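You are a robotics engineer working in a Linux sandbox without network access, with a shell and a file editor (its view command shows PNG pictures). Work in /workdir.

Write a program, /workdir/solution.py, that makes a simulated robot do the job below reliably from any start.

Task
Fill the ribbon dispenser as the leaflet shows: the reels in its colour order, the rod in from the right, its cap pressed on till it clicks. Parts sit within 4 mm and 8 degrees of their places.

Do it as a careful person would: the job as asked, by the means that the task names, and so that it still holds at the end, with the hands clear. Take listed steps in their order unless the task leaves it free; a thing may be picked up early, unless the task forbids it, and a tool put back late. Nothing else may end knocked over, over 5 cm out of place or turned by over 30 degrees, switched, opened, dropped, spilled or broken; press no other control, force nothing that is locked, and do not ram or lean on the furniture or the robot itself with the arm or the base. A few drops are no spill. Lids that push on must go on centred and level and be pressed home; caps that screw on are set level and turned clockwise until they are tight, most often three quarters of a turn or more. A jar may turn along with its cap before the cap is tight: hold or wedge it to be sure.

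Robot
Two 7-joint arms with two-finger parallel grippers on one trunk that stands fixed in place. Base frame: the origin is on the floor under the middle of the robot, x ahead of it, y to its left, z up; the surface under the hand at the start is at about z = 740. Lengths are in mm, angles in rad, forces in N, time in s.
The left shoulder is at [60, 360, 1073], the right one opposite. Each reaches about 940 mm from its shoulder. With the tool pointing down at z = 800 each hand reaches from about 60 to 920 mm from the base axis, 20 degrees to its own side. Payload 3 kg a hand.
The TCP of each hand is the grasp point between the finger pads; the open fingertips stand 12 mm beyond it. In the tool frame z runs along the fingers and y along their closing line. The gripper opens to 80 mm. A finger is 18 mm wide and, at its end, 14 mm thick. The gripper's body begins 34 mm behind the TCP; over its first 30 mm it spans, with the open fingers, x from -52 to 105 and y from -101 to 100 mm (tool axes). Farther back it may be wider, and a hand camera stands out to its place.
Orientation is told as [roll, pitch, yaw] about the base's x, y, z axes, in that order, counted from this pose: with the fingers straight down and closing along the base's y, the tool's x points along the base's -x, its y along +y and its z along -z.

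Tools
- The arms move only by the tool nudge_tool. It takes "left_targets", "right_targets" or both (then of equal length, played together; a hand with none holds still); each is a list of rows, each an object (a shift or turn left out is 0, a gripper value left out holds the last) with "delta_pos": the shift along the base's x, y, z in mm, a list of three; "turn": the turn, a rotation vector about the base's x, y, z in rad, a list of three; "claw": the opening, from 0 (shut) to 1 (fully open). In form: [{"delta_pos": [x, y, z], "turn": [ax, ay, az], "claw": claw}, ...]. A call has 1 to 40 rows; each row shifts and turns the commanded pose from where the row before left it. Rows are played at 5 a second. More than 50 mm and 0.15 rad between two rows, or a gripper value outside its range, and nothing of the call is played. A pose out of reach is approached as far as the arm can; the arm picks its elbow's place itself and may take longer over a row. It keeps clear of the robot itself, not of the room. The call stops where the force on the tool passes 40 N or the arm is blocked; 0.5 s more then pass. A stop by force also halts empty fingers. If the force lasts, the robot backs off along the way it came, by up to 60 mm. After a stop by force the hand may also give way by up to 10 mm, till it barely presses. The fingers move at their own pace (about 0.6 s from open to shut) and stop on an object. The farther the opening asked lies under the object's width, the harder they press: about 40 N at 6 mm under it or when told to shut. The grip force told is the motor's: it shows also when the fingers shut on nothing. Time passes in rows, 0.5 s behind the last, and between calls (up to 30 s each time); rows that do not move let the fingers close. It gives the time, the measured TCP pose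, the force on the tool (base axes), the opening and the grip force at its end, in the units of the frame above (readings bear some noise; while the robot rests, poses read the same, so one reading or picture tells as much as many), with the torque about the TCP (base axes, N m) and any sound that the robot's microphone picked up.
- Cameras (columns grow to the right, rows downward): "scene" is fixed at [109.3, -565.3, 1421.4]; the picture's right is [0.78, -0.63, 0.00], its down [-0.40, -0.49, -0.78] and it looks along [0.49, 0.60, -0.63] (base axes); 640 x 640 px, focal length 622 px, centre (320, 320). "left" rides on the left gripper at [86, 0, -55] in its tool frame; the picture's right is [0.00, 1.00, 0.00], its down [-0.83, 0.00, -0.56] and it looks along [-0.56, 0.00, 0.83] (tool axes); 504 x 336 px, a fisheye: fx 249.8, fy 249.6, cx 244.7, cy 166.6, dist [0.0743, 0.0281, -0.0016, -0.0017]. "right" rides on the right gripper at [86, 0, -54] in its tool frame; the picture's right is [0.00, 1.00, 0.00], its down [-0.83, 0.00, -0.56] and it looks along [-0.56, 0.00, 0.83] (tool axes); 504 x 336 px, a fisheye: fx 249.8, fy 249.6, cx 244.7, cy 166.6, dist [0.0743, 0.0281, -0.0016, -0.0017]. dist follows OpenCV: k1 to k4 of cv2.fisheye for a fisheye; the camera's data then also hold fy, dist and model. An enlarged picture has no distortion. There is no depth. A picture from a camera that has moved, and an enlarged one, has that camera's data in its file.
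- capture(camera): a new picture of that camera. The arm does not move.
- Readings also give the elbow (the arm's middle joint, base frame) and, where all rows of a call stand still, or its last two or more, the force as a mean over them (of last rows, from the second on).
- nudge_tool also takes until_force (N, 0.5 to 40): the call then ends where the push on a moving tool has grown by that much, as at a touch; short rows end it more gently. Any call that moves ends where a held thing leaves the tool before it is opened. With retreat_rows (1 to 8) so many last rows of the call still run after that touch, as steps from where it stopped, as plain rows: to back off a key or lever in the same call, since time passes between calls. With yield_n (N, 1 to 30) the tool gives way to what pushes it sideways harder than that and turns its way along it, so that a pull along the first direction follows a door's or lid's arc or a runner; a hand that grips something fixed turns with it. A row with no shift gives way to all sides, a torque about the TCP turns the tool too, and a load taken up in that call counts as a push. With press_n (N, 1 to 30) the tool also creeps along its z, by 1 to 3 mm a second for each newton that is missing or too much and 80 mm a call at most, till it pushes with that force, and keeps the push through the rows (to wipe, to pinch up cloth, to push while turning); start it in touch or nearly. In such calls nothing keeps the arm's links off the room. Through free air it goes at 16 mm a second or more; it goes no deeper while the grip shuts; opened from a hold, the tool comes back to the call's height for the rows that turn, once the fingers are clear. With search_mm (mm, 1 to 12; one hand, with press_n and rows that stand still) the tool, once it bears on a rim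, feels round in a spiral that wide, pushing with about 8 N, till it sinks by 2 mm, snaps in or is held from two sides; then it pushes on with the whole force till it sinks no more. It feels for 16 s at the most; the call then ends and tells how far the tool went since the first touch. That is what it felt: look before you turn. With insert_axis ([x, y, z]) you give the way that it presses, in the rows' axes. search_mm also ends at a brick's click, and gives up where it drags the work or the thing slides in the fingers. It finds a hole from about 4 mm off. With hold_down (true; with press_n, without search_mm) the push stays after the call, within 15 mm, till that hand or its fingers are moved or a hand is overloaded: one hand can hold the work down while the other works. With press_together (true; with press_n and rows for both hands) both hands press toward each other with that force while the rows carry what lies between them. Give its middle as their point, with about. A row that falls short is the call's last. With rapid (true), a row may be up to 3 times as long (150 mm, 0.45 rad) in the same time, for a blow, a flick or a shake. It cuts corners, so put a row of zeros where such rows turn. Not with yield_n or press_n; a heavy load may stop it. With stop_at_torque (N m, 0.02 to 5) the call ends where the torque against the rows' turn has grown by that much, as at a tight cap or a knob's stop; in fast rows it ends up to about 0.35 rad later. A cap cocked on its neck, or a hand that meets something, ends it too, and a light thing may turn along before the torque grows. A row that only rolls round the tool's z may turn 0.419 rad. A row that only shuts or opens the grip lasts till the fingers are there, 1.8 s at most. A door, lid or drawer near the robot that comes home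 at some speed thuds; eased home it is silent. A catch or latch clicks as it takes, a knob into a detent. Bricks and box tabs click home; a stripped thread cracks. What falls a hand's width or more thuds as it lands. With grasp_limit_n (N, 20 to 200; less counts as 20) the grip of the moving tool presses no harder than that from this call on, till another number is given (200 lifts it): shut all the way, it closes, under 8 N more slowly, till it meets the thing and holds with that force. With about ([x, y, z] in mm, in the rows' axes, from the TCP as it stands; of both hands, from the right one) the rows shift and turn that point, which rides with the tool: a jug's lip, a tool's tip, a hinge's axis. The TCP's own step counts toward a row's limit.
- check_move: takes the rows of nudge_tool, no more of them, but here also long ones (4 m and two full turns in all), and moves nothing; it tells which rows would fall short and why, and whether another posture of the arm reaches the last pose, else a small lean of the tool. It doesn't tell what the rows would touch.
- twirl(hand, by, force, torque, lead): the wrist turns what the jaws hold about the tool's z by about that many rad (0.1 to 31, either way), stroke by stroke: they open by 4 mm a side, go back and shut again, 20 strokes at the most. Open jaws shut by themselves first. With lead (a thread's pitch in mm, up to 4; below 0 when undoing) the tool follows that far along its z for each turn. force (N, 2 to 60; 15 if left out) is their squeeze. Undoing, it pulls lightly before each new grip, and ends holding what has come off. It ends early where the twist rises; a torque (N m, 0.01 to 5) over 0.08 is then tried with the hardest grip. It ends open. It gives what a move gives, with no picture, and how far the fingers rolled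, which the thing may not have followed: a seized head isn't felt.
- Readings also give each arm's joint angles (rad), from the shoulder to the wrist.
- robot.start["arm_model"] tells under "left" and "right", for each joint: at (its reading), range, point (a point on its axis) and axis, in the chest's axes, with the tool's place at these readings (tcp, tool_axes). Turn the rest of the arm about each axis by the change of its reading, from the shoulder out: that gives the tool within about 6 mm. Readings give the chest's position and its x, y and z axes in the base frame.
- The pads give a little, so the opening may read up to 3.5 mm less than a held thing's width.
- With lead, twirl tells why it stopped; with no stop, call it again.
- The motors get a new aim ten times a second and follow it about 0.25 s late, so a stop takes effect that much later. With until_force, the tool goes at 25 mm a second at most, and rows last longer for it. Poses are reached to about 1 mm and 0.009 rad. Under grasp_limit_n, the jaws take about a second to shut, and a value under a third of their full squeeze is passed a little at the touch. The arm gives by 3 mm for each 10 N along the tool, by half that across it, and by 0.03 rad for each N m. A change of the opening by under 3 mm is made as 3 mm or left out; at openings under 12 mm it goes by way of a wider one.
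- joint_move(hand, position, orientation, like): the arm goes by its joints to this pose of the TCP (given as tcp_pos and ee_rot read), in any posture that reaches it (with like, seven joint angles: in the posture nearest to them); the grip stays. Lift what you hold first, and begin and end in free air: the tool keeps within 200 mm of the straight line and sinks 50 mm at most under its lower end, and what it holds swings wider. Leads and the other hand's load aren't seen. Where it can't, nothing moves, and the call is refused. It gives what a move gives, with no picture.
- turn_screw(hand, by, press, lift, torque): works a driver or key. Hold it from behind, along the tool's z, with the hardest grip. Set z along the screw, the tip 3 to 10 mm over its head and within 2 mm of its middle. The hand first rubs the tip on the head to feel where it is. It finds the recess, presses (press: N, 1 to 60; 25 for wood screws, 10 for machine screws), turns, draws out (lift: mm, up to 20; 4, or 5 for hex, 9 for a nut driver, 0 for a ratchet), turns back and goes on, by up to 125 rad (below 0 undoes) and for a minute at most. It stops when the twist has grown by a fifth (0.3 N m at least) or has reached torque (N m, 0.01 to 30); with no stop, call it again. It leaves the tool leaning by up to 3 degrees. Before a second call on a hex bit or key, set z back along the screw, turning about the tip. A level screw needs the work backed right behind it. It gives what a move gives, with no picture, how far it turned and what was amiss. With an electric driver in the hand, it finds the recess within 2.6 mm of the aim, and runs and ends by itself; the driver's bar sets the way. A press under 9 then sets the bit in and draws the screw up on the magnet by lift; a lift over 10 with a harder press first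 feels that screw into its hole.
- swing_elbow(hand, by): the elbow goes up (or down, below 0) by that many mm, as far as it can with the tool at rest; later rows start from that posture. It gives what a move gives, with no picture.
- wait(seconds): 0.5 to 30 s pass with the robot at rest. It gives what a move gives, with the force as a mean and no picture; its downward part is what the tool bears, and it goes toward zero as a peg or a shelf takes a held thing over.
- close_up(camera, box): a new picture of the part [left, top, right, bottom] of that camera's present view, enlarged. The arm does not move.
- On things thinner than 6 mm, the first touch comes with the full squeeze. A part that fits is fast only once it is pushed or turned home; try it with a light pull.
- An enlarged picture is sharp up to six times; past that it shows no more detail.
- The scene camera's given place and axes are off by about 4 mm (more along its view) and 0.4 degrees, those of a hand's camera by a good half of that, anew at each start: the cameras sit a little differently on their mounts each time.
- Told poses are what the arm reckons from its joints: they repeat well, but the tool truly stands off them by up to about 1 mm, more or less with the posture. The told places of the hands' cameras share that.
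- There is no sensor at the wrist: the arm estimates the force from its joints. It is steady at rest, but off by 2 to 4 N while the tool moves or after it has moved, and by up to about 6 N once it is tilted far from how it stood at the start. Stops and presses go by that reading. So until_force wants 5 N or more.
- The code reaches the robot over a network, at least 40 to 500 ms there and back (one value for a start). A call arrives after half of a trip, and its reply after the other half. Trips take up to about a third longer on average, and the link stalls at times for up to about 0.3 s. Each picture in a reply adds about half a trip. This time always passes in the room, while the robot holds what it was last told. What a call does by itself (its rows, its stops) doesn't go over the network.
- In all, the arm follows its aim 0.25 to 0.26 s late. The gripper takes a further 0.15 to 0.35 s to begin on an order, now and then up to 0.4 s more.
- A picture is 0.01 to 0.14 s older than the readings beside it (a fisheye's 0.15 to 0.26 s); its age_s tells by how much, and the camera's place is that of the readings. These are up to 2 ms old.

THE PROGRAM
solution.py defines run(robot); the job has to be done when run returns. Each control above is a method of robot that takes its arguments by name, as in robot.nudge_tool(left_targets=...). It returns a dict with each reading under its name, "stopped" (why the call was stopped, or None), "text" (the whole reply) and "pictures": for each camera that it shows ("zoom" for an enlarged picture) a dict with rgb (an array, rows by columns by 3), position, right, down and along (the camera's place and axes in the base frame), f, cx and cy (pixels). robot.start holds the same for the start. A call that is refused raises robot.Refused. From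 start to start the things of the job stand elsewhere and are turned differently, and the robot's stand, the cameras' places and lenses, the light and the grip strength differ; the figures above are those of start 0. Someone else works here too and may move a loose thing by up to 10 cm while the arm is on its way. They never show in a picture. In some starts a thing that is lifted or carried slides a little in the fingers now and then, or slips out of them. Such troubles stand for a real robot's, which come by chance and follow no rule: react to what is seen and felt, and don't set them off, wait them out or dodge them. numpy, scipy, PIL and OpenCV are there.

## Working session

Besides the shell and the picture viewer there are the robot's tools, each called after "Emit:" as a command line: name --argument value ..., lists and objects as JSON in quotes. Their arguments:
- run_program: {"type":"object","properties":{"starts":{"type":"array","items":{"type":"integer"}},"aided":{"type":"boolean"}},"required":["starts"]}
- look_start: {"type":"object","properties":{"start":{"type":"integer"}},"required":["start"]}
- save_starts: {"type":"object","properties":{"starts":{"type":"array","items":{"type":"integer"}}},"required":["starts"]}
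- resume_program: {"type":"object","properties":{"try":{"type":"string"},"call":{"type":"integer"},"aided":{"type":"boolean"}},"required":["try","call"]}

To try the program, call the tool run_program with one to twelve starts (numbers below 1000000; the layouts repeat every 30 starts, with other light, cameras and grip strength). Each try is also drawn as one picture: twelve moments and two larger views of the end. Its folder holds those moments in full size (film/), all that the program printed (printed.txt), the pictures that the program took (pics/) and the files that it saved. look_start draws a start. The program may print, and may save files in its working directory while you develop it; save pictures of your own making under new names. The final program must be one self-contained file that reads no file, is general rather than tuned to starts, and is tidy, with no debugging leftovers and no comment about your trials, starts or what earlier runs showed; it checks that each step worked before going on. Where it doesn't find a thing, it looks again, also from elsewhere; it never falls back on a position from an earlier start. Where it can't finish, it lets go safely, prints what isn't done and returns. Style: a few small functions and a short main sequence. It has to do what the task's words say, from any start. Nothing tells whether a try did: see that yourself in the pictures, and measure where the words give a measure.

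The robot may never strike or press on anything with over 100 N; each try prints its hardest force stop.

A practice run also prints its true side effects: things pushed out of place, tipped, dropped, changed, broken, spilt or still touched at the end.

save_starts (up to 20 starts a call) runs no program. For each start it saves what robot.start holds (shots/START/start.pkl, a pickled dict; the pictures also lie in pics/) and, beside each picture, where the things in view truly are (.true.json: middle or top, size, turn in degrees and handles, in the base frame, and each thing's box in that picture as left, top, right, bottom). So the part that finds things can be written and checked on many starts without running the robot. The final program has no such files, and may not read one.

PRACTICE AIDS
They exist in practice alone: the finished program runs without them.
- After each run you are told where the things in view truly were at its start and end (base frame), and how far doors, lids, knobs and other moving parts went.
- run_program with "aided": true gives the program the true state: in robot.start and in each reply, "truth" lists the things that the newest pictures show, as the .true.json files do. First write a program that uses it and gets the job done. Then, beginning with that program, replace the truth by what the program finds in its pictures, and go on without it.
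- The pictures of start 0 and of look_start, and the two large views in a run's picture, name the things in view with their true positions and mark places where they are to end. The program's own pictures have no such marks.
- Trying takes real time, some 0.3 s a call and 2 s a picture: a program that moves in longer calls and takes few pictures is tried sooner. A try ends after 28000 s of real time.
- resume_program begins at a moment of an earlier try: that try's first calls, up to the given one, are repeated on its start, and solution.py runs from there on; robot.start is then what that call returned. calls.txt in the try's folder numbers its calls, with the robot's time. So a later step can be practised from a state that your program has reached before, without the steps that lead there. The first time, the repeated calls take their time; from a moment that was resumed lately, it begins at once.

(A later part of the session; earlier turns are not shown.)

```bash
cd /workdir && cat src/p5.py
```

```text
# ---------------------------------------------------------------- taking and putting down

def hand_for(bench, part, pose, grip):
    """The hand's pose for a grip on the part at this pose, raised if it would touch the ground, and its opening."""
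    hand, gaps = levelled(pose) @ grip, np.minimum(79, part.width(grip) + np.array((16, 11, 6)))
    hand = frame(z=max(0, 1.3 + bench.sunk(hand_bodies(hand, gaps[0])))) @ hand
    return hand, next((gap for gap in gaps if clear(hand_bodies(hand, gap)[:2], bench.bodies(part), 1)), gaps[-1])


def above(hand):
    """The pose from which a hand comes down square to its closing line."""
    return nudged(hand, unit((0, 0, 1) - hand[2, 1] * hand[:3, 1]) * HOVER[2, 3])


def has_room(bench, part, pose, grip, margin):
    hand, gap = hand_for(bench, part, pose, grip)
    bodies = hand_bodies(hand, gap) + hand_bodies(hand, part.width(grip))[:2]
    return hand[2, 3] - (levelled(pose) @ grip)[2, 3] < 6.5 and clear(bodies, bench.bodies(part), margin)


def holds(bench, part, pose, grips, margins, goal=None):
    """Each arm's six easiest (arm, turned pose, grip) that have room at the part's pose and that reach the goal."""
    options = cheapest((arm.strain(turned @ grip) + (0 if goal is None else arm.strain(goal @ grip)), arm, turned, grip)
                       for turned in levelled(pose) @ part.turns for arm in bench.arms for grip in grips)
    given = []
    for margin, (arm, turned, grip) in product(margins, options):
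        if given.count(arm) < 6 and has_room(bench, part, turned, grip, margin):
            given.append(arm)
            yield arm, turned, grip


def free_spots(bench, arm, part, grip, pose):
    """Poses all over the mat, tilted like this one, where the arm can put the part; the near and easy first."""
    places = block(np.arange(300, 900, 20), np.arange(-500, 500, 20), (MAT_HEIGHT,))
    lie = nudged(pose, -np.r_[pose[:2, 3], carried(pose, part.shape.corners)[:, 2].min()])
    spots = [(nudged(turn, place), (yaw, *place // 60)) for yaw in range(0, 360, 30)
             for turn in [frame(yaw=yaw) @ lie] for place in places[bench.mat.distance(places) < -35]]
    spots = cheapest((arm.strain(spot @ grip) + norm((spot - part.pose)[:2, 3]) / 80, spot, cell)
                     for spot, cell in spots)
    others, served = bench.bodies(part), set()
    for margin, (spot, cell) in product((10, 4), spots):
        if (cell not in served and bench.mat.distance(carried(spot, part.shape.corners)).max() < -15
                and clear([(part.shape, spot)], others, 2 * margin) and has_room(bench, part, spot, grip, margin)):
            served.add(cell)
            yield spot


def ways(bench, part, goal, margins):
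    """Holds on a part with where they take it.

    That is the goal; else a spot where it stands upright; else one where it lies better; else any free one,
    toward the arm that can put it in.
    """
    for hold in holds(bench, part, part.pose, part.grips, margins, goal):
        yield *hold, goal
    for arm, pose, grip in holds(bench, part, part.pose, part.tips, margins):
        spots = free_spots(bench, arm, part, grip, frame())
        for spot in islice((spot for spot in spots if any(holds(bench, part, spot, part.grips, margins, goal))), 2):
            yield arm, pose, grip, spot
    pinches = list(holds(bench, part, part.pose, list(part.pinches()), margins))
    able = [arm for arm in bench.arms if min(arm.strain(goal @ grip) for grip in part.grips) < np.inf]
    for arm, pose, grip in pinches[::3]:
        for spot in free_spots(bench, arm, part, grip, pose):
            onward = chain(holds(bench, part, spot, part.grips, (8,), goal), holds(bench, part, spot, part.tips, (8,)))
            if any(hold[0] in able for hold in onward):
                yield arm, pose, grip, spot
                break
    for arm, pose, grip in pinches:
        spots = free_spots(bench, arm, part, grip, pose)
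        for spot in islice(spots if arm in able else sorted(spots, key=lambda spot: arm.side * spot[1, 3]), 2):
            yield arm, pose, grip, spot


def plan(bench, part, goal):
    """The arm, the grip and the end of the first way that is within reach; if need be, one that grazes things."""
    for arm, pose, grip, spot in chain(ways(bench, part, goal, (8, 1.5)), ways(bench, part, goal, (0, -1.5))):
        bench.use(arm)
        hand = hand_for(bench, part, pose, grip)[0]
        if arm.reaches(above(hand), hand, HOVER @ hand, HOVER @ spot @ grip, spot @ grip):
            part.place(pose)
            return arm, grip, spot
    part.place(part.pose, known=False)
    raise Mishap(f'there is no way to take the {part.name}')


def take(bench, arm, part, grip):
    """Looks at the part once more from above it, then feels down to it and grips it."""
    planned, gap = hand_for(bench, part, part.pose, grip)
    bench.travel(arm, above(planned))
    arm.open(gap)
    there = bench.watch(arm, part)
    for tilt in -28, 28:  # From one side a glint may hide it.
        hand = planned @ frame(tilt=tilt) @ inv(planned) @ above(planned)
        if not there and arm.strain(hand) < np.inf and clear(hand_bodies(hand, gap), bench.bodies(), 10):
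            arm.move(hand)
            there = bench.watch(arm, part)
    hand = hand_for(bench, part, part.pose, grip)[0]
    if not there or apart(FINGERS[0], hand, planned) > 10:
        raise Mishap(f'the {part.name} has moved')
    arm.aim(above(hand))
    if arm.feel(hand, 5) > 3:
        raise Mishap(f'the fingers met something on the way to the {part.name}')
    arm.aim(hand)
    arm.play([{'claw': 0}] + 3 * [STILL])
    if not max(1.5, part.width(grip) - 6) < arm.gap < part.width(grip) + 1.5:
        arm.open(gap)
        raise Mishap(f'the fingers missed the {part.name}')
    part.place(levelled(part.pose), arm)
    part.local[1, 3], arm.held, arm.held_gap = 0, part, arm.gap


def check_hold(bench, arm):
    """Measures how the part sits in the fingers now."""
    part, axes, fits = arm.held, arm.pose[:3, :3], []
    view = arm.look(carried(part.pose, part.shape.corners))
    for pitch in 0, 15, -15, 30, -30:
        start = nudged(part.pose, (0, 0, 0, 0, pitch, 0), axes)
        fits.append(refine(view, part.shape, part.tint, start, (4, .7, 4, 1, 6, 1), bench.bodies(part), axes))
        if fits[-1][1] > .65:
            break
    pose, quality = max(fits, key=lambda fit: fit[1])
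    if quality < .38:
        raise Mishap(f'the {part.name} does not sit in the fingers as it should')
    part.correct(pose)


def release(arm, pose, carrier=None):
    """Opens the fingers, leaving the part at this pose, and lifts them clear."""
    part, arm.held = arm.held, None
    part.place(pose, carrier)
    arm.open(arm.gap + 11)
    arm.move(HOVER @ arm.pose)


def put_down(bench, arm, spot):
    part, raised = arm.held, frame(z=20)
    bench.travel(arm, raised @ spot @ inv(part.local))
    check_hold(bench, arm)
    hand = spot @ inv(part.local)
    if bench.sunk(hand_bodies(hand, arm.gap)) > 5 or arm.strain(hand) == np.inf:
        raise Mishap(f'the {part.name} has turned in the fingers')
    arm.move(raised @ hand)
    arm.feel(frame(z=-5) @ hand, 1.5, 6)
    release(arm, spot)


# ---------------------------------------------------------------- putting in

def follow_box(bench, arm):
    """Measures the box with this arm's camera; tells how far it has moved since it was last seen."""
    box, last = bench.box, bench.box.pose
    if not bench.watch(arm, box):
        fits = bench.likenesses(arm.look(), box, 50, 150)
        if not fits:
            raise Mishap('the dispenser is not where it was seen')
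        box.place(fits[0][0])
    return apart(BOX, box.pose, last)


def hold_at(bench, arm, place):
    """Carries the part to a place in the box's frame, and measures the box and the part there."""
    for _ in range(3):
        bench.travel(arm, bench.box.pose @ place @ inv(arm.held.local))
        if follow_box(bench, arm) < 8:
            return check_hold(bench, arm)
    raise Mishap('the dispenser does not stay in its place')


def lower_in(bench, arm, seat):
    """Lowers a divider or a reel as far as the fingers have room, and lets go."""
    part = arm.held
    bench.travel(arm, bench.box.pose @ frame(x=-85) @ HOVER @ seat @ inv(part.local))  # Not over the other parts.
    for _ in range(3):
        hold_at(bench, arm, HOVER @ seat)
        hand = bench.box.pose @ seat @ inv(part.local)
        arm.aim(HOVER @ hand, part.local[:3, 3])
        for _ in range(30):
            if not clear(hand_bodies(hand, arm.gap + 11), bench.bodies(part), 1.5):
                hand = frame(z=1) @ hand
        if arm.feel(hand, 2.5) < 3:
            release(arm, bench.box.pose @ seat, bench.box)
            return arm.move(frame(y=-35) @ arm.pose)  # Seen edge-on, its depth would hardly show.
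    raise Mishap(f'the {part.name} does not go in')


def back_out(bench, arm):
    """Draws a held rod or cap outward till it is off the axle."""
    for _ in range(10 * (arm.held in (bench.rod, bench.cap))):
        local = inv(bench.box.pose) @ arm.held.pose
        x, y, z = carried(local, arm.held.shape.points).T
        if ((np.hypot(x, z - AXLE) < 8) & (abs(y) < WALL + 20)).any():
            arm.feel(nudged(arm.pose, 20 * np.sign(local[1, 3]) * bench.box.pose[:3, 1]), 4, 20)


def watch_rod(bench, watcher, offset):
    """Measures the held rod's slope from the side; offset is what the two arms' frames differ by."""
    rod, pose = bench.rod, inv(offset) @ bench.rod.pose
    view = watcher.look(carried(pose, ROD.corners))
    pose, quality = refine(view, ROD, 'wood', pose, (.2, .5, .7, 2, .1, .1), bench.bodies(rod), bench.box.pose[:3, :3])
    if quality > LIKELY:
        rod.correct(offset @ pose)


def thread_in(bench, arm, seat):
    """Pushes the rod in bit by bit while the other hand's camera watches it and the box, which a jam would shift."""
    rod, box, watcher = arm.held, bench.box, bench.other(arm)
    seen, short, jams = box.pose, 185, 0
    bench.travel(arm, seen @ seat @ frame(y=-short) @ inv(rod.local))
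    bench.travel(watcher, seen @ frame(-140, -30, 125, tilt=-30))
    check_hold(bench, arm)
    if follow_box(bench, watcher) > 8:
        raise Mishap('the dispenser has moved')
    offset = seen @ inv(box.pose)
    while short > -1:
        if short > 60:
            watch_rod(bench, watcher, offset)
        goal = offset @ box.pose @ seat
        arm.aim(goal @ frame(y=-short) @ inv(rod.local), carried(rod.local, (0, min(171, short), 0)))
        short = max(-1, short - 14.5)
        stuck = arm.feel(goal @ frame(y=-short) @ inv(rod.local), 3, 10) > 3
        if follow_box(bench, watcher) > 4 or stuck:
            short, jams = 8 - (inv(offset @ box.pose @ seat) @ rod.pose)[1, 3], jams + 1
        if jams > 3:
            raise Mishap('the rod does not go in')
    release(arm, box.pose @ seat, box)


def squeeze(bench, step):
    """Moves both hands along the rod toward each other."""
    shift = step / 3 * bench.box.pose[:3, 1]
    reply = bench.robot.nudge_tool(**{arm.name + '_targets': 3 * [{'delta_pos': (-arm.side * shift).tolist()}] + [STILL]
                                      for arm in bench.arms})
    for arm in bench.arms:
        arm.read(reply)


def press_on(bench, arm, seat):
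    """Presses the cap onto the rod's tip till it clicks, while the other hand holds the rod's head."""
    cap, box, backer, before = arm.held, bench.box, bench.other(arm), seat @ frame(y=20)
    hold_at(bench, arm, frame(-80, 20, 15) @ before)  # Round the box, not over it.
    bench.travel(arm, box.pose @ before @ inv(cap.local))
    take(bench, backer, bench.rod, ROD_GRIP)
    try:
        for _ in range(3):
            follow_box(bench, arm)
            check_hold(bench, arm)
            arm.aim(box.pose @ before @ inv(cap.local), cap.local[:3, 3])
            idle, arm.clicked = arm.force, False
            arm.feel(box.pose @ seat @ frame(y=-8) @ inv(cap.local), 1.2)
            for _ in range(20):
                if not arm.clicked and (arm.force - idle) @ box.pose[:3, 1] < 28:
                    squeeze(bench, 1.5)
            for _ in range(20):
                if (arm.force - idle) @ box.pose[:3, 1] > 4:
                    squeeze(bench, -1.5)
            ready = box.pose @ before @ inv(cap.local)
            if arm.clicked or arm.feel(ready, 1, 12) > 13:  # If no click is heard, a light pull tells.
                cap.fast = True
                return release(arm, box.pose @ seat, box)
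            arm.feel(ready, 3, 15)
    finally:
        if backer.held:
            release(backer, bench.rod.pose, box)
    raise Mishap('the cap does not click')


# ---------------------------------------------------------------- the job

def let_go(bench, arm):
    """Puts a held part down on a free spot of the mat, or failing that right under the hand."""
    part = arm.held
    try:
        back_out(bench, arm)
        for spot in islice(free_spots(bench, arm, part, inv(part.local), part.pose), 1):
            put_down(bench, arm, spot)
    except Mishap as mishap:
        print('While putting down:', mishap)
    if arm.held:
        arm.feel(frame(z=TABLE_HEIGHT - arm.pose[2, 3]) @ arm.pose, 3, 6)
        release(arm, part.pose)


def persist(bench, tries, step):
    """Repeats a step, with emptied hands, till it goes through without a mishap."""
    for left in reversed(range(tries)):
        try:
            return step()
        except (Mishap, bench.robot.Refused) as mishap:
            print('Mishap:', mishap)
            for arm in bench.arms:
                with suppress(Mishap, bench.robot.Refused):
                    if arm.held:
                        let_go(bench, arm)
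            if not left:
                raise Mishap(mishap)


def seated(bench, part, seat):
    """Looks for a part that has been handled, in doubt from all round; tells whether it is in its seat."""
    def misfit():
        error = inv(bench.box.pose @ seat) @ part.pose
        return abs(np.r_[error[:3, 3] / (7, 5, 5), error[(0, 2), 1] / .2]).max()

    if part.carrier:
        bench.locate(bench.box)
    bench.locate(part)
    if 1 < misfit() < 2.5:
        bench.find_fallen(part)
    return misfit() < 1


def fit(bench, part, seat, put_in):
    """Brings a part to its seat in the box, first tipping it over or shifting it if it lies badly for that."""
    for _ in range(5):
        if part.handled and (part.fast or seated(bench, part, seat)):
            return part.place(bench.box.pose @ seat, bench.box)
        part.handled = True
        goal = bench.box.pose @ seat
        arm, grip, spot = plan(bench, part, goal)
        if spot is goal and part is bench.rod:  # With the rod before its hole, this hand will not see the box.
            bench.travel(arm, HOVER @ goal @ grip)
            follow_box(bench, arm)
        take(bench, arm, part, grip)
        back_out(bench, arm)
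        if spot is goal:
            put_in(bench, arm, seat)
        else:
            put_down(bench, arm, spot)
    raise Mishap(f'the {part.name} does not come to its place')


def run(robot):
    bench, left = Bench(robot), ['everything']
    try:
        order = persist(bench, 3, lambda: survey(bench))
        dividers = sorted(bench.dividers, key=lambda divider: norm(divider.middle - bench.box.middle))
        jobs = [(divider, frame(-.5, y, 29.5), lower_in) for divider, y in zip(dividers, SLOTS)]
        jobs += [(bench.reels[colour], frame(y=y, z=AXLE), lower_in) for colour, y in zip(order, BAYS)]
        jobs += [(bench.rod, frame(y=-WALL - 9, z=AXLE), thread_in), (bench.cap, frame(y=WALL + 9, z=AXLE), press_on)]
        left = [job[0].name for job in jobs]
        for job in jobs:
            persist(bench, 6, lambda: fit(bench, *job))
            left.pop(0)
        print('The dispenser is filled:', ', '.join(order))
    except Mishap:
        print('Not done:', ', '.join(left))
    for arm in bench.arms:
        with suppress(Mishap, robot.Refused):
            arm.go_home()
```

```bash
cd /workdir && cat src/p4.py
```

```text
# ---------------------------------------------------------------- the parts and their grips

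class Part:
    """A thing with its believed pose, which may ride with an arm or with the box.

    rests: how it can lie, as (roll, height of its middle, range of yaw); wobble: how far it may tilt from that.
    turns: the turns that leave it looking the same.
    grips, tips: poses of the hand in its frame that can put it into the box, or tip it upright.
    """

    def __init__(self, name, shape, tint, rests, wobble=.1, turns=(), grips=(), tips=()):
        self.name, self.shape, self.tint, self.rests, self.wobble = name, shape, tint, rests, wobble
        self.turns, self.grips, self.tips, self.is_round = turns, grips, tips, len(turns) > 2
        self.handled = self.fast = False
        self.place(MID_REACH, known=False)

    def place(self, pose, carrier=None, known=True):
        self.carrier, self.known = carrier, known
        self.local = inv(carrier.pose) @ pose if carrier else pose

    def correct(self, pose):
        """Takes over a measured pose, but for the turns that no picture shows."""
        if not self.turns:
            return self.place(frame(*figures(pose)[:4]))
        pose = min((pose @ turn for turn in self.turns), key=lambda turned: norm(turned - self.pose))
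        if self.is_round:
            pose = nudged(aligned(self.pose, pose[:3, 1]), (pose - self.pose)[:3, 3])
        self.place(pose, self.carrier)

    @property
    def pose(self):
        return self.carrier.pose @ self.local if self.carrier else self.local

    @property
    def middle(self):
        return carried(self.pose, self.shape.middle)

    def pinches(self):
        """Grips along each of its axes, from all round, deep and shallow: to move it however it lies."""
        for axis, spin, flip, depth in product((frame(), frame(yaw=90), frame(roll=90)), SPINS, FLIPS, (33, 16, 8)):
            x, y, z = carried(inv(axis @ spin), self.shape.points).T
            reached = z > z.max() - depth
            grip = axis @ spin @ frame(x[reached].mean(), 0, z.max() + 12 - depth) @ flip
            padded = reached & (abs(x - x[reached].mean()) < 8) & (z < z.max() + 18 - depth)
            if padded.any() and min(y[padded].max(), -y[padded].min()) > self.width(grip) / 2 - .5 < 36:
                yield grip

    def width(self, grip):
        return np.ptp(self.shape.corners @ grip[:3, 1])


MID_REACH = frame(600, 0, MAT_HEIGHT)  # The search for a thing that has not been seen yet spreads out from here.
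FLIPS = np.eye(4), frame(yaw=180)
SPINS = [frame(tilt=spin) for spin in range(0, 360, 15)]
ROD_GRIP = frame(y=-8, z=2, yaw=-90, tilt=45)


def new_divider():
    return Part('divider', DIVIDER, 'wood', [(0, 23.5, 180), (90, 2, 360)], 2, FLIPS,
                [frame(z=19.5, tilt=tilt) for tilt in (0, -15, 15, -25)],
                [frame(y=13.5, z=3, yaw=90, tilt=62), frame(x=24, z=14, tilt=58)])


def new_reel(colour):
    return Part(colour + ' reel', REEL, colour, [(0, 28, 180), (90, 10, 0)], 6, [a @ b for a in FLIPS for b in SPINS],
                [frame(tilt=tilt) @ frame(z=28) for tilt in (0, -20, 15)], [frame(y=6.5, z=1, yaw=90, tilt=62)])


def new_rod():
    return Part('rod', ROD, 'wood', [(0, 13, 360)], 2, SPINS, [ROD_GRIP])


def new_cap():
    return Part('cap', CAP, 'black', [(0, 11, 360), (90, 9, 0), (-90, 9, 0)], 10, SPINS,
                [frame(y=7.5, yaw=90, tilt=61), frame(y=7.5, z=3, yaw=90, tilt=45)],
                [frame(y=-10, z=6, yaw=90, tilt=-35)])


# ---------------------------------------------------------------- the bench: room to move, and finding things

HOVER = frame(z=60)
SIGHT, WIDE_SIGHT = frame(25, 0, 110), frame(-5, 0, 160)
STATIONS = [frame(x, side * y, 205) for x, y in ((-130, 130), (65, 200), (-130, 380), (65, 420)) for side in (1, -1)]
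ALL_ROUND = (-75, -25), (-40, -5), (0, -25), (0, 20), (40, -5), (75, -25)
POSSIBLE, LIKELY, SURE = .33, .57, .72


def cheapest(options):
    """The (cost, ...) options of finite cost without their costs, the cheapest first."""
    return [option[1:] for option in sorted(options, key=lambda option: option[0]) if option[0] < np.inf]


class Bench:
    """What is known of the things on the table, and the means to look at them."""

    def __init__(self, robot):
        self.robot, self.arms = robot, [Arm(robot, 'left', 1), Arm(robot, 'right', -1)]
        self.box = Part('dispenser', BOX, 'white', [(0, 27, 60)])
        self.leaflet = Part('leaflet', LEAFLET, 'white', [(0, LEAFLET.middle[2] + TABLE_HEIGHT - MAT_HEIGHT, 50)])
        self.dividers, self.rod, self.cap = [new_divider() for _ in SLOTS], new_rod(), new_cap()
        self.reels = {colour: new_reel(colour) for colour in COLOURS}
        self.parts = [self.box, self.leaflet, *self.dividers, *self.reels.values(), self.rod, self.cap]
        self.holders, self.active = [], self.arms[0]
        self.mat = Shape([block((0, 1200), (-900, 900), (0, 2000))], spacing=2000)  # Anywhere, till it is seen.

    def other(self, arm):
        return self.arms[arm is self.arms[0]]

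    def bodies(self, but=None):
        """All known things as (shape, pose), but for one and what it carries."""
        return self.holders + [(part.shape, part.pose) for part in self.parts
                               if part.known and (but is None or but not in (part, part.carrier))]

    def over_box(self, points):
        return (abs(carried(inv(self.box.pose), points)[..., :2]) < (37, WALL)).all(-1)

    def sunk(self, bodies):
        """How far the bodies reach under the box's floor, the mat or the table."""
        points = np.vstack([carried(pose, shape.corners) for shape, pose in bodies])
        ground = np.where(self.mat.distance(points) < 5, MAT_HEIGHT, TABLE_HEIGHT) + 6 * self.over_box(points)
        return (ground - points[:, 2]).max()

    def travel(self, arm, hand):
        """Goes up, over at the lowest height that is clear, and on to the pose; a load is carried low."""
        others = self.bodies(arm.held) + hand_bodies(self.other(arm).pose, self.other(arm).gap)
        for height in max(arm.pose[2, 3], 0 if arm.held else hand[2, 3]) + np.arange(0, 300, 12):
            up, over = (frame(z=height - pose[2, 3]) @ pose for pose in (arm.pose, hand))
            way = (hand_bodies(pose, arm.gap) + ([(arm.held.shape, pose @ arm.held.local)] if arm.held else [])
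                   for pose in [up, *steps(up, over, 25)])
            if all(self.sunk(bodies) < -18 and clear(bodies, others, 10) for bodies in way):
                return arm.move(up, over, hand)
        raise Mishap(f'the {arm.name} hand has no free way')

    def use(self, arm):
        """Sends the other arm out of the way."""
        self.active, other = arm, self.other(arm)
        if norm(other.pose - other.home) > 20:
            other.go_home()
        if abs(arm.twist) > .7:
            arm.go_home()

    def visit(self, hands):
        """Takes an arm to one after another of these poses that is free, the easiest first."""
        options = [(arm.strain(hand) + norm(arm.pose - hand) / 200 + 2 * (arm is not self.active), arm, hand)
                   for arm in self.arms for hand in hands]
        for arm, hand in cheapest(options):
            if clear(hand_bodies(hand, arm.gap), self.bodies(), 20):
                self.use(arm)
                if arm.reaches(hand):
                    self.travel(arm, hand)
                    yield arm

    def match(self, view, part, pose, width):
        spread = width, width, 3, part.wobble, part.wobble, min(10, 60 * width / part.shape.radius)
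        load = [(inner.shape, pose @ inner.local) for inner in self.parts if inner.carrier is part]
        return refine(view, part.shape, part.tint, pose, spread, self.bodies(part) + load)

    def likenesses(self, view, part, margin, within=np.inf):
        """(pose, quality) of what looks like the part, up to margin off the mat and within this of its last place."""
        step = 1.4 * part.shape.grain
        spots = block(np.arange(250, 1100, step), np.arange(-650, 650, step), (MAT_HEIGHT,))
        spots = spots[(self.mat.distance(spots) < margin) & (norm((spots - part.middle)[:, :2], axis=1) < within)]
        spots[self.mat.distance(spots) > 5, 2] = TABLE_HEIGHT
        free = view.free_of(self.bodies(part))
        fits = [self.match(view, part, pose, part.shape.grain)
                for rest in part.rests for pose in guesses(view, free, part.shape, part.tint, rest, spots)]
        fits = [fit for fit in fits if fit[1] > POSSIBLE and clear([(part.shape, fit[0])], self.bodies(part), -4)]
        return sorted(fits, key=lambda fit: -fit[1])

    def watch(self, arm, part):
        """Measures a part anew in a close-up from where the arm is; tells whether it was there."""
        view = arm.look(carried(part.pose, part.shape.corners))
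        pose, quality = self.match(view, part, part.pose, 3)
        trust = part.known * (.3 if part.carrier or part is self.box else .15)
        fits = [(pose, quality + trust)]
        if not part.carrier and not (part.known and quality > SURE):
            fits += [(pose, quality + trust / 2) for pose, quality in self.likenesses(view, part, np.inf, 30)]
        pose, quality = max(fits, key=lambda fit: fit[1])
        if quality > SURE:
            part.correct(pose)
        return quality > SURE

    def inspect(self, part):
        """Looks closely for a part where it is believed to be, from up to three sides."""
        if self.active.sees(part.middle) and self.watch(self.active, part):
            return True
        hands = [frame(*part.middle, yaw, tilt) @ SIGHT for yaw in (0, 45, -45, 90, -90) for tilt in (0, -25)]
        return any(self.watch(arm, part) for arm in islice(self.visit(hands), 3 if part.known else 2))

    def overviews(self, near):
        """Whole views from where the arm is and then from all over the table, the nearest first."""
        yield self.active.look()
        for hand in sorted(self.box.pose @ STATIONS, key=lambda pose: norm(pose[:3, 3] - near)):
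            for arm in islice(self.visit([hand]), 1):
                yield arm.look()

    def find_fallen(self, part):
        """Looks from all round at the place where a part has fallen; tells whether it lies there, however turned."""
        self.inspect(self.box)
        hands = [frame(*part.middle[:2], MAT_HEIGHT + 25, *turn) @ WIDE_SIGHT for turn in ALL_ROUND]
        views = [arm.look() for hand in hands for arm in islice(self.visit([hand]), 1)]
        fits, bodies = [], self.bodies(part)
        for pose in [part.pose, *tumbles(views, bodies, self.mat, part.shape, part.tint, part.middle)] if views else []:
            for view, width in zip(2 * views, np.geomspace(3, .5, 2 * len(views))):
                pose = refine(view, part.shape, part.tint, pose, width * np.array((1, 1, 1, 2, 2, 2)), bodies)[0]
            fits.append((pose, np.mean([Edges(view, part.shape, part.tint, pose, bodies).quality() for view in views])))
        pose, quality = max(fits, key=lambda fit: fit[1], default=(None, 0))
        if quality > .42:
            carrier = self.box if self.over_box(carried(pose, part.shape.middle)) else None
            part.place(unspun(pose) if part.is_round else pose, carrier)
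        return quality > LIKELY or quality > .42 and self.inspect(part)

    def search(self, part, views, margin):
        """Looks closely at what resembles a part in the views; tells whether it is found."""
        last = part.pose
        for view in views:
            for pose, _ in self.likenesses(view, part, margin)[:2]:
                part.place(pose, known=False)
                if self.inspect(part):
                    return True
                part.place(last, known=False)
        return False

    def locate(self, part, views=()):
        """Confirms where a part is, or else searches for it: where it may have fallen, on the mat, on the table."""
        if part.known and self.inspect(part):
            return
        part.place(part.pose, known=False)
        if not (part.handled and self.find_fallen(part) or any(
                self.search(part, chain(views, self.overviews(part.middle)), margin)
                for margin in (-15 if part.tint in ('wood', 'white') else 150, 500))):
            raise Mishap(f'the {part.name} cannot be found')


# ---------------------------------------------------------------- getting to know the bench

def calibrate(bench, arm):
    """Learns from views of the box how the arm's camera sits and how it shows the mat's grey."""
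    box, sightings = bench.box, []
    bench.use(arm)
    for yaw, tilt in (0, 0), (0, -20), (0, 20), (70, 10), (-70, 10), (-60, -15), (60, -15), (0, -35):
        hand = box.pose @ frame(z=30, yaw=yaw, tilt=tilt) @ SIGHT
        if len(sightings) < 5 and arm.strain(hand) < np.inf and arm.reaches(hand):
            bench.travel(arm, hand)
            if not sightings:
                view, mat = arm.look(), carried(box.pose, block(np.arange(-75, -45, 3), np.arange(-60, 60, 3), (0,)))
                arm.grey = arm.grey * np.median(view.colours(view.pixels(mat)), axis=0)
            view = arm.look(carried(box.pose, BOX.corners))
            pose, quality = refine(view, BOX, 'white', box.pose, (5, 5, 5, 1, 1, 2))
            if quality > LIKELY:
                sightings.append((view, pose))
    if len(sightings) < 3:
        raise Mishap('the dispenser is not where it was seen')
    arm.mount = mount_from(sightings)
    view, pose = sightings[-1]
    box.place(frame(*(view.told @ arm.mount @ inv(view.camera) @ pose)[:2, 3], MAT_HEIGHT, figures(pose)[3]))


def read_order(bench):
    """The reels' colours from left to right, as the leaflet's view from above shows them."""
    leaflet = bench.leaflet
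    for arm in bench.visit([bench.box.pose @ frame(x, y, 230, tilt=-30) for x in (-60, -120) for y in (0, -60, 60)]):
        fits = bench.likenesses(arm.look(), leaflet, 400)
        if not fits or fits[0][1] < LIKELY:
            continue
        leaflet.place(fits[0][0])
        view = arm.look(carried(leaflet.pose, np.vstack(BANDS)))
        options = []
        for shift in range(-12, 13, 2):
            colours = view.colours(view.pixels(carried(leaflet.pose @ frame(y=shift), BANDS)))
            shares = {colour: tinted(colours, colour).mean(1) for colour in COLOURS}
            options += [(min(shares[colour][k] for k, colour in enumerate(order)), order)
                        for order in permutations(COLOURS)]
        share, order = max(options)
        if share > .5:
            return order
    raise Mishap('the leaflet cannot be read')


def survey(bench):
    """Finds every thing and gives the order of the colours."""
    for arm in sorted(bench.arms, key=lambda arm: arm.side * arm.pose[1, 3]):
        bench.travel(arm, frame(420, 200 * arm.side, 1000, tilt=-10))
        pixels = arm.look().lens['rgb'][:200].reshape(-1, 3)
        arm.grey = np.percentile(pixels[np.ptp(pixels, axis=1) < .3 * pixels.max(1)], 40, axis=0)
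    views = [arm.look() for arm in bench.arms]
    bench.mat = mat_in(views)
    bench.locate(bench.box, views)
    for arm in bench.arms:
        arm.home[1, 3] = bench.box.pose[1, 3] + 400 * arm.side
    for arm in bench.active, bench.other(bench.active):
        calibrate(bench, arm)
    order = read_order(bench)
    views = [arm.look() for station in STATIONS[:4] for arm in islice(bench.visit([bench.box.pose @ station]), 1)]
    bench.mat = mat_in(views)
    for part in bench.parts[2:]:
        bench.locate(part, views)
        if part in (*bench.dividers, bench.rod):
            bench.holders.append((STANDS if part is bench.rod else RAILS, part.pose))
    return order
```

```bash
cd /workdir && cat src/p2.py
```

```text
# ---------------------------------------------------------------- pictures

# Hue and its range, then the ranges of saturation and brightness, all relative to the grey mat.
TINTS = {'red': (-4, 14, .52, 1, .3, 9), 'yellow': (46, 8, .5, 1, .8, 9), 'green': (141, 35, .22, 1, .1, 9),
         'blue': (221, 22, .33, 1, .1, 9), 'pink': (-12, 24, .16, .5, .9, 9), 'wood': (32, 10, .24, .85, .6, 9),
         'white': (0, 180, 0, .27, 1.05, 9), 'black': (0, 180, 0, .35, 0, .75), 'grey': (0, 180, 0, .2, .5, 1.7),
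         'glaring wood': (52, 16, .19, .42, 2, 9)}
COLOURS = 'red', 'yellow', 'green', 'blue', 'pink'
SIDES = np.array([np.cos(np.arange(8) * np.pi / 4), np.sin(np.arange(8) * np.pi / 4)])


def tinted(colours, name):
    """How well white-balanced colours fit a tint, from 0 to 1."""
    hue, spread, pale, rich, dark, bright = TINTS[name]
    row = np.float32(np.append(colours, (0, 0, 0))).reshape(1, -1, 3)
    h, s, v = cv2.cvtColor(row, cv2.COLOR_RGB2HSV)[0, :-1].T
    misfit = [(abs((h - hue + 180) % 360 - 180) - spread) / 6, (pale - s) / .08, (s - rich) / .08,
              (dark - v) / .3, (v - bright) / .3]
    fit = (1 - np.clip(np.max(misfit, axis=0), 0, 1)).reshape(np.shape(colours)[:-1])
    return np.maximum(fit, tinted(colours, 'glaring wood')) if name == 'wood' else fit


def filled(inner, outer, name):
    """How well the colours just inside an outline fit a tint; glossy black shows best against those outside."""
    if name == 'black':
        return np.clip((1 - inner.mean(-1) / (outer.mean(-1) + .01)) / .25, 0, 1)
    return tinted(inner, name)


class View:
    """A picture with its camera's pose, the bodies of the hand that took it, and the mat's colour."""

    def __init__(self, picture, mount=np.eye(4), grey=100, bodies=()):
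        self.lens, self.bodies = picture, list(bodies)
        self.told = np.eye(4)
        self.told[:3] = np.column_stack([picture[key] for key in ('right', 'down', 'along', 'position')])
        self.told[:3, :3] = Rotation.from_matrix(self.told[:3, :3]).as_matrix()
        self.camera = self.told @ mount
        self.eye = self.camera[:3, 3]
        self.image = cv2.GaussianBlur(np.float32(picture['rgb'] / grey), (0, 0), .6)

    def pixels(self, points):
        lens, local = self.lens, (points - self.eye) @ self.camera[:3, :3]
        flat = local[..., :2] / np.maximum(local[..., 2:], 1)
        if lens.get('model') == 'fisheye':
            radius = norm(flat, axis=-1, keepdims=True) + 1e-9
            theta = np.arctan(radius)
            flat = flat * theta * np.polyval([*lens['dist'][::-1], 1], theta ** 2) / radius
        return flat * (lens['f'], lens.get('fy', lens['f'])) + (lens['cx'] - .5, lens['cy'] - .5)

    def inside(self, pixels, border=3):
        return ((pixels > border) & (pixels < np.subtract(self.image.shape[1::-1], border + 1))).all(-1)

    def colours(self, pixels):
        count = pixels.size // 2
        rows = np.resize(np.float32(pixels), (count // 256 + 1, 256, 2))
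        colours = cv2.remap(self.image, rows, None, cv2.INTER_LINEAR, borderMode=cv2.BORDER_REPLICATE)
        return colours.reshape(-1, 3)[:count].reshape(*pixels.shape[:-1], 3)

    def shows(self, points, bodies=()):
        """Which points are in the picture and hidden neither by the hand nor by these bodies."""
        shown = self.inside(self.pixels(points))
        for shape, pose in [*self.bodies, *bodies]:
            back = inv(pose)
            shown[shown] = ~shape.hides(carried(back, points[shown]), carried(back, self.eye), 1)
        return shown

    def free_of(self, bodies):
        """A map of the picture that is 0 at its border, on the hand and on these bodies, else 1."""
        free = np.pad(np.ones(np.subtract(self.image.shape[:2], 4), np.uint8), 2)
        for shape, pose in [*self.bodies, *bodies]:
            for corners in shape.pieces:
                points = carried(pose, corners)
                points = points[(points - self.eye) @ self.camera[:3, 2] > 10]
                if len(points):
                    cv2.fillConvexPoly(free, cv2.convexHull(np.int32(self.pixels(points))), 0)
        return cv2.erode(free, np.ones((3, 3)))


class Edges:
    """The edge points of a shape at a pose that a view shows, with their normals in the picture."""

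    def __init__(self, view, shape, tint, pose, bodies=(), sketch=False):
        index, outline = shape.seen_from(carried(inv(pose), view.eye))
        if sketch:
            shown = outline & (np.cumsum(outline) % (1 + outline.sum() // 48) == 0)
        else:
            shown = view.shows(carried(pose, shape.points[index]), bodies)
        index, self.outline, self.share = index[shown], outline[shown], shown.sum() / max(len(shown), 1)
        self.view, self.tint, self.local = view, tint, shape.points[index]
        self.usable = self.outline.sum() >= 8
        points = carried(pose, self.local)
        self.pixels = view.pixels(points)
        strokes = view.pixels(points + .1 * shape.strokes[index] @ pose[:3, :3].T) - self.pixels
        self.along, self.lengths = unit(strokes), norm(strokes, axis=1) + 1e-6
        outward = view.pixels(points + .1 * (shape.first + shape.second)[index] @ pose[:3, :3].T) - self.pixels
        normals = self.along[:, ::-1] * (1, -1)
        self.normals = normals * np.where((normals * outward).sum(1) < 0, -1, 1)[:, None]
        self.scale = view.lens['f'] / norm(carried(pose, shape.middle) - view.eye)
        self.side = max(2, round(shape.grain * self.scale / 4))

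    def scan(self, reach):
        """Every half pixel along each normal: the offset, the colour's slope and how like the shape's edge it is."""
        offsets = np.arange(-np.ceil(reach) - self.side, np.ceil(reach) + self.side + .1, .5)
        line = self.pixels[:, None] + offsets[:, None] * self.normals[:, None]
        colours = np.mean([self.view.colours(line + k * self.along[:, None]) for k in (-1.5, 0, 1.5)], axis=0)
        slope = norm(gaussian_filter1d(colours, 1.4, axis=1, order=1, mode='nearest'), axis=2)
        peaks = (slope >= np.roll(slope, 1, 1)) & (slope > np.roll(slope, -1, 1)) & (abs(offsets) <= reach)
        inner, outer = np.roll(colours, 2 * self.side, 1), np.roll(colours, -2 * self.side, 1)
        contrast = np.minimum(10 * slope, norm(inner - outer, axis=2)) / (colours.mean(2) + .3)
        fill = np.where(self.outline[:, None], .4 + .6 * filled(inner, outer, self.tint), .8)
        return offsets, slope, peaks * fill * contrast / (contrast + .12)

    def match(self, reach):
        """Pairs each point with the likeliest edge of the picture within reach pixels."""
        offsets, slope, likeness = self.scan(reach)
        rows, best = np.arange(len(slope)), np.argmax(likeness * np.exp(-(offsets / reach) ** 2), axis=1)
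        before, here, after = (slope[rows, best + k] for k in (-1, 0, 1))
        self.offset = offsets[best] + np.clip((after - before) / np.maximum(2 * here - before - after, 1e-6), -1, 1) / 4
        self.found, self.strength = self.pixels + self.offset[:, None] * self.normals, likeness[rows, best]
        return self

    def misfit(self, pose):
        return ((self.view.pixels(carried(pose, self.local)) - self.pixels) * self.normals).sum(1)

    def slopes(self, pose, axes):
        """How many pixels each point moves along its normal for each of the pose's six steps."""
        return np.array([self.misfit(nudged(pose, step, axes)) - self.misfit(pose) for step in np.eye(6) * .01]) / .01

    def quality(self):
        """From 0 to 1: how many points lie on an edge of the picture, with the tint inside the outline."""
        if not self.usable:
            return 0
        tolerance = max(.8, .3 * self.scale)
        self.match(2 * tolerance)
        support = np.minimum(self.strength / np.where(self.outline, .6, .35), 1)
        support *= np.exp(-.5 * (self.offset / tolerance) ** 2)
        pixels, across = self.pixels[self.outline], 1.5 * self.side * self.normals[self.outline]
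        inner, outer = self.view.colours(pixels - across), self.view.colours(pixels + across)
        return self.all_round(support) * (filled(inner, outer, self.tint).mean() * min(1, 3 * self.share)) ** .5

    def all_round(self, values):
        """A mean of the points' values that is low unless they are good on every side of the shape."""
        sides = np.maximum(self.normals @ SIDES, 0) ** 4 * self.lengths[:, None] / self.lengths.sum()
        return np.exp(np.log((values @ sides + .002) / (sides.sum(0) + .005)).mean(-1))


def rough_step(edges, pose, spread, axes):
    """Searches the whole spread about the pose for the step that lays most points on edges."""
    slopes, random = edges.slopes(pose, axes), np.random.default_rng(0)
    sway = norm(slopes.T * spread, axis=1).mean()
    offsets, _, likeness = edges.scan(4 * sway + 2)
    steps = np.zeros((1, 6))
    for width in 1, .5, .25, .12, .06:
        blur = max(1, .3 * sway * width)
        near = np.exp(-.5 * (np.arange(-6 * blur, 6 * blur + 1) / 2 / blur) ** 2)
        field = grey_dilation(likeness, structure=near[None] - 1)
        steps = np.vstack([steps, random.choice(steps, 1200) + random.normal(size=(1200, 6)) * spread * width])
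        columns = np.clip((steps @ slopes - offsets[0]) * 2 + .5, 0, len(offsets) - 1).astype(int)
        scores = field[np.arange(len(field)), columns].mean(1) - .004 * np.square(steps / spread).sum(1)
        steps = steps[np.argsort(-scores)[:40]]
    return steps[0]


def refine(view, shape, tint, pose, spread, bodies=(), axes=np.eye(3)):
    """Fits a shape's edges to the view, within about spread of pose; gives the pose and its quality."""
    edges, prior = Edges(view, shape, tint, pose, bodies), np.diag(1 / np.square(spread))
    if not edges.usable:
        return pose, 0
    step = rough_step(edges, pose, np.array(spread), axes)
    for mm in 2.5, 1.5, 1, .7:
        here = nudged(pose, step, axes)
        edges = Edges(view, shape, tint, here, bodies)
        if not edges.usable:
            return pose, 0
        reach, slopes, change = max(1.5, mm * edges.scale), edges.slopes(here, axes), np.zeros(6)
        edges.match(reach)
        for _ in range(4):
            weighted = slopes * edges.strength ** 2 / (1 + (3 * (change @ slopes - edges.offset) / reach) ** 2)
            weighted *= 300 / len(edges.offset)
            change = np.linalg.solve(weighted @ slopes.T + prior, weighted @ edges.offset - prior @ step)
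        step = step + change
    pose = nudged(pose, step, axes)
    return pose, Edges(view, shape, tint, pose, bodies).quality()


def looked_up(free, pixels):
    return free[tuple(np.clip(np.int32(pixels[..., 1 - k] + .5), 0, free.shape[k] - 1) for k in (0, 1))] > 0


def outline_scores(view, free, shape, tint, pose, shifts):
    """For each shift of the pose, how well the tint fills the shape's outline and ends there."""
    edges = Edges(view, shape, tint, pose, sketch=True)
    pixels = view.pixels(shifts[:, None] + carried(pose, edges.local))
    across = edges.normals * shape.grain * edges.scale * .9
    inner, outer = view.colours(pixels - across), view.colours(pixels + across)
    contrast = np.clip(norm(inner - outer, axis=2) / (norm(inner + outer, axis=2) + .3) / .18, 0, 1)
    return edges.all_round(np.where(looked_up(free, pixels), filled(inner, outer, tint) * contrast, .2))


def distinct(shape, poses, grains):
    """The first six poses of a shape that differ by so many of its grains."""
    kept = []
    for pose in poses:
        if len(kept) < 6 and all(apart(shape, pose, other) > grains * shape.grain for other in kept):
            kept.append(pose)
    return kept


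def guesses(view, free, shape, tint, rest, spots):
    """The likeliest poses of a shape on one of the spots, in a rest given as roll, height and range of yaw."""
    (roll, height, span), square, found = rest, block((-1, 0, 1), (-1, 0, 1), (0,)), []
    places, rim = spots + (0, 0, height), .47 * np.ptp(shape.corners, axis=0) * (span <= 60 and not roll)
    around = view.pixels(places[:, None] + np.vstack([square * min(15, shape.radius / 3), square * rim]))
    places = places[(looked_up(free, around) * tinted(view.colours(around), tint)).sum(1) > 1.5]
    cells = np.unique(places[:, :2] // (20 * shape.grain), axis=0, return_inverse=True)[1].ravel()
    yaws = np.linspace(-span / 2, span / 2, 1 + 2 * int(span * shape.radius / shape.grain / 240))
    for cell, yaw in product(np.unique(cells), yaws):
        middle = places[cells == cell].mean(0)
        pose, shifts = frame(*middle, yaw, roll=roll) @ frame(*-shape.middle), places[cells == cell] - middle
        scores = outline_scores(view, free, shape, tint, pose, shifts)
        found += [(scores[k], pose, shifts[k]) for k in np.flatnonzero(scores > max(.2, .7 * scores.max()))]
    found.sort(key=lambda item: -item[0])
    return distinct(shape, [nudged(pose, shift) for _, pose, shift in found[:300]], 2.5)


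def carved(views, bodies, mat, tint, grid):
    """For each point of the grid, how surely it has the tint in all views that show it; below 0 within the bodies."""
    fill, telling = np.ones(len(grid)), np.zeros(len(grid))
    for view in views:
        shown, pixels, rays = view.shows(grid, bodies), view.pixels(grid), grid - view.eye
        fill[shown] = np.minimum(fill, tinted(view.colours(pixels), tint))[shown]
        against_mat = mat.distance(grid + rays * (MAT_HEIGHT - grid[:, 2:]) / rays[:, 2:]) < -8
        free = view.free_of([body for body in bodies if body[0] is not BOX])
        telling += shown & against_mat & looked_up(free, pixels)
    fill *= np.interp(telling, (0, 3), (.3, 1))
    for shape, pose in bodies:
        fill[shape.distance(carried(inv(pose), grid)) < -1.5] = -1
    return fill


def tumbles(views, bodies, mat, shape, tint, near):
    """The likeliest poses, turned any way, at which a shape near a point fills the space that has its tint."""
    corner, counts, random = np.r_[near[:2] - 110, MAT_HEIGHT], (74, 74, 32), np.random.default_rng(0)
    cells = block(*map(range, counts))
    fill = carved(views, bodies, mat, tint, corner + 3 * cells)
    rim = np.flatnonzero((shape.first * shape.second).sum(1) < .85)
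    rim = rim[::1 + len(rim) // 70]
    outward = unit(shape.first + shape.second)[rim]
    probes = np.vstack([shape.points[rim] - shape.middle + mm * outward for mm in (-2.5, 6)])

    def scores(states):
        points = Rotation.from_rotvec(states[:, 3:], degrees=True).as_matrix() @ probes.T + states[:, :3, None]
        inner, outer = np.hsplit(map_coordinates(fill.reshape(counts), points.swapaxes(0, 1) / 3, order=1), 2)
        return inner.mean(1) - .7 * np.maximum(outer, 0).mean(1)

    states = np.c_[3 * random.choice(cells[np.argsort(-fill)[:max(100, (fill > .6).sum())]], 30000),
                   Rotation.random(30000, random).as_rotvec(degrees=True)]
    for width, count in zip(np.geomspace(6, .7, 40), np.geomspace(400, 60, 40).astype(int)):
        states = states[np.argsort(-scores(states))[:count]]
        tries = states + random.normal(size=(20, count, 6)) * width * (1, 1, 1, 2, 2, 2)
        tries[0] = states
        states = tries[scores(tries.reshape(-1, 6)).reshape(20, -1).argmax(0), np.arange(count)]
    return distinct(shape, [nudged(frame(*corner), state) @ frame(*-shape.middle) for state in states], 1.5)


def mount_from(sightings):
    """The camera's pose on its mount under which the box stands still and level in all (view, box pose) pairs."""
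    start = frame(*sightings[0][1][:2, 3], MAT_HEIGHT, figures(sightings[0][1])[3])

    def misfits(step):
        mount, box = nudged(np.eye(4), step[:6]), nudged(start, step[6:])
        errors = [inv(box) @ view.told @ mount @ inv(view.camera) @ seen for view, seen in sightings]
        return np.concatenate([step / (3, 3, 4, .3, .3, .3, 99, 99, .5, .1, .1, 99)] + [
            np.r_[e[:3, 3] / .4, Rotation.from_matrix(e[:3, :3]).as_rotvec(degrees=True) / .2] for e in errors])
    return nudged(np.eye(4), least_squares(misfits, np.zeros(12), loss='soft_l1').x[:6])


def mat_in(views):
    """The space over the mat: a column on the rectangle round the largest grey patch at its height."""
    grid = block(np.arange(150, 1050, 5), np.arange(-650, 650, 5), (MAT_HEIGHT,))
    shown = np.array([view.shows(grid) for view in views])
    grey = shown * np.array([tinted(view.colours(view.pixels(grid)), 'grey') for view in views])
    mask = np.uint8(grey.sum(0) > .6 * shown.sum(0)).reshape(180, -1)
    mask = cv2.morphologyEx(cv2.morphologyEx(mask, cv2.MORPH_OPEN, np.ones((5, 5))), cv2.MORPH_CLOSE, np.ones((1, 27)))
    labels = cv2.connectedComponents(mask)[1].ravel()
    patch = grid[labels == np.bincount(labels[labels > 0]).argmax()]
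    corners = cv2.boxPoints(cv2.minAreaRect(np.float32(patch[:, :2])))
    return Shape([np.array([(x, y, z) for x, y in corners for z in (0, 2000)])], spacing=2000)
```

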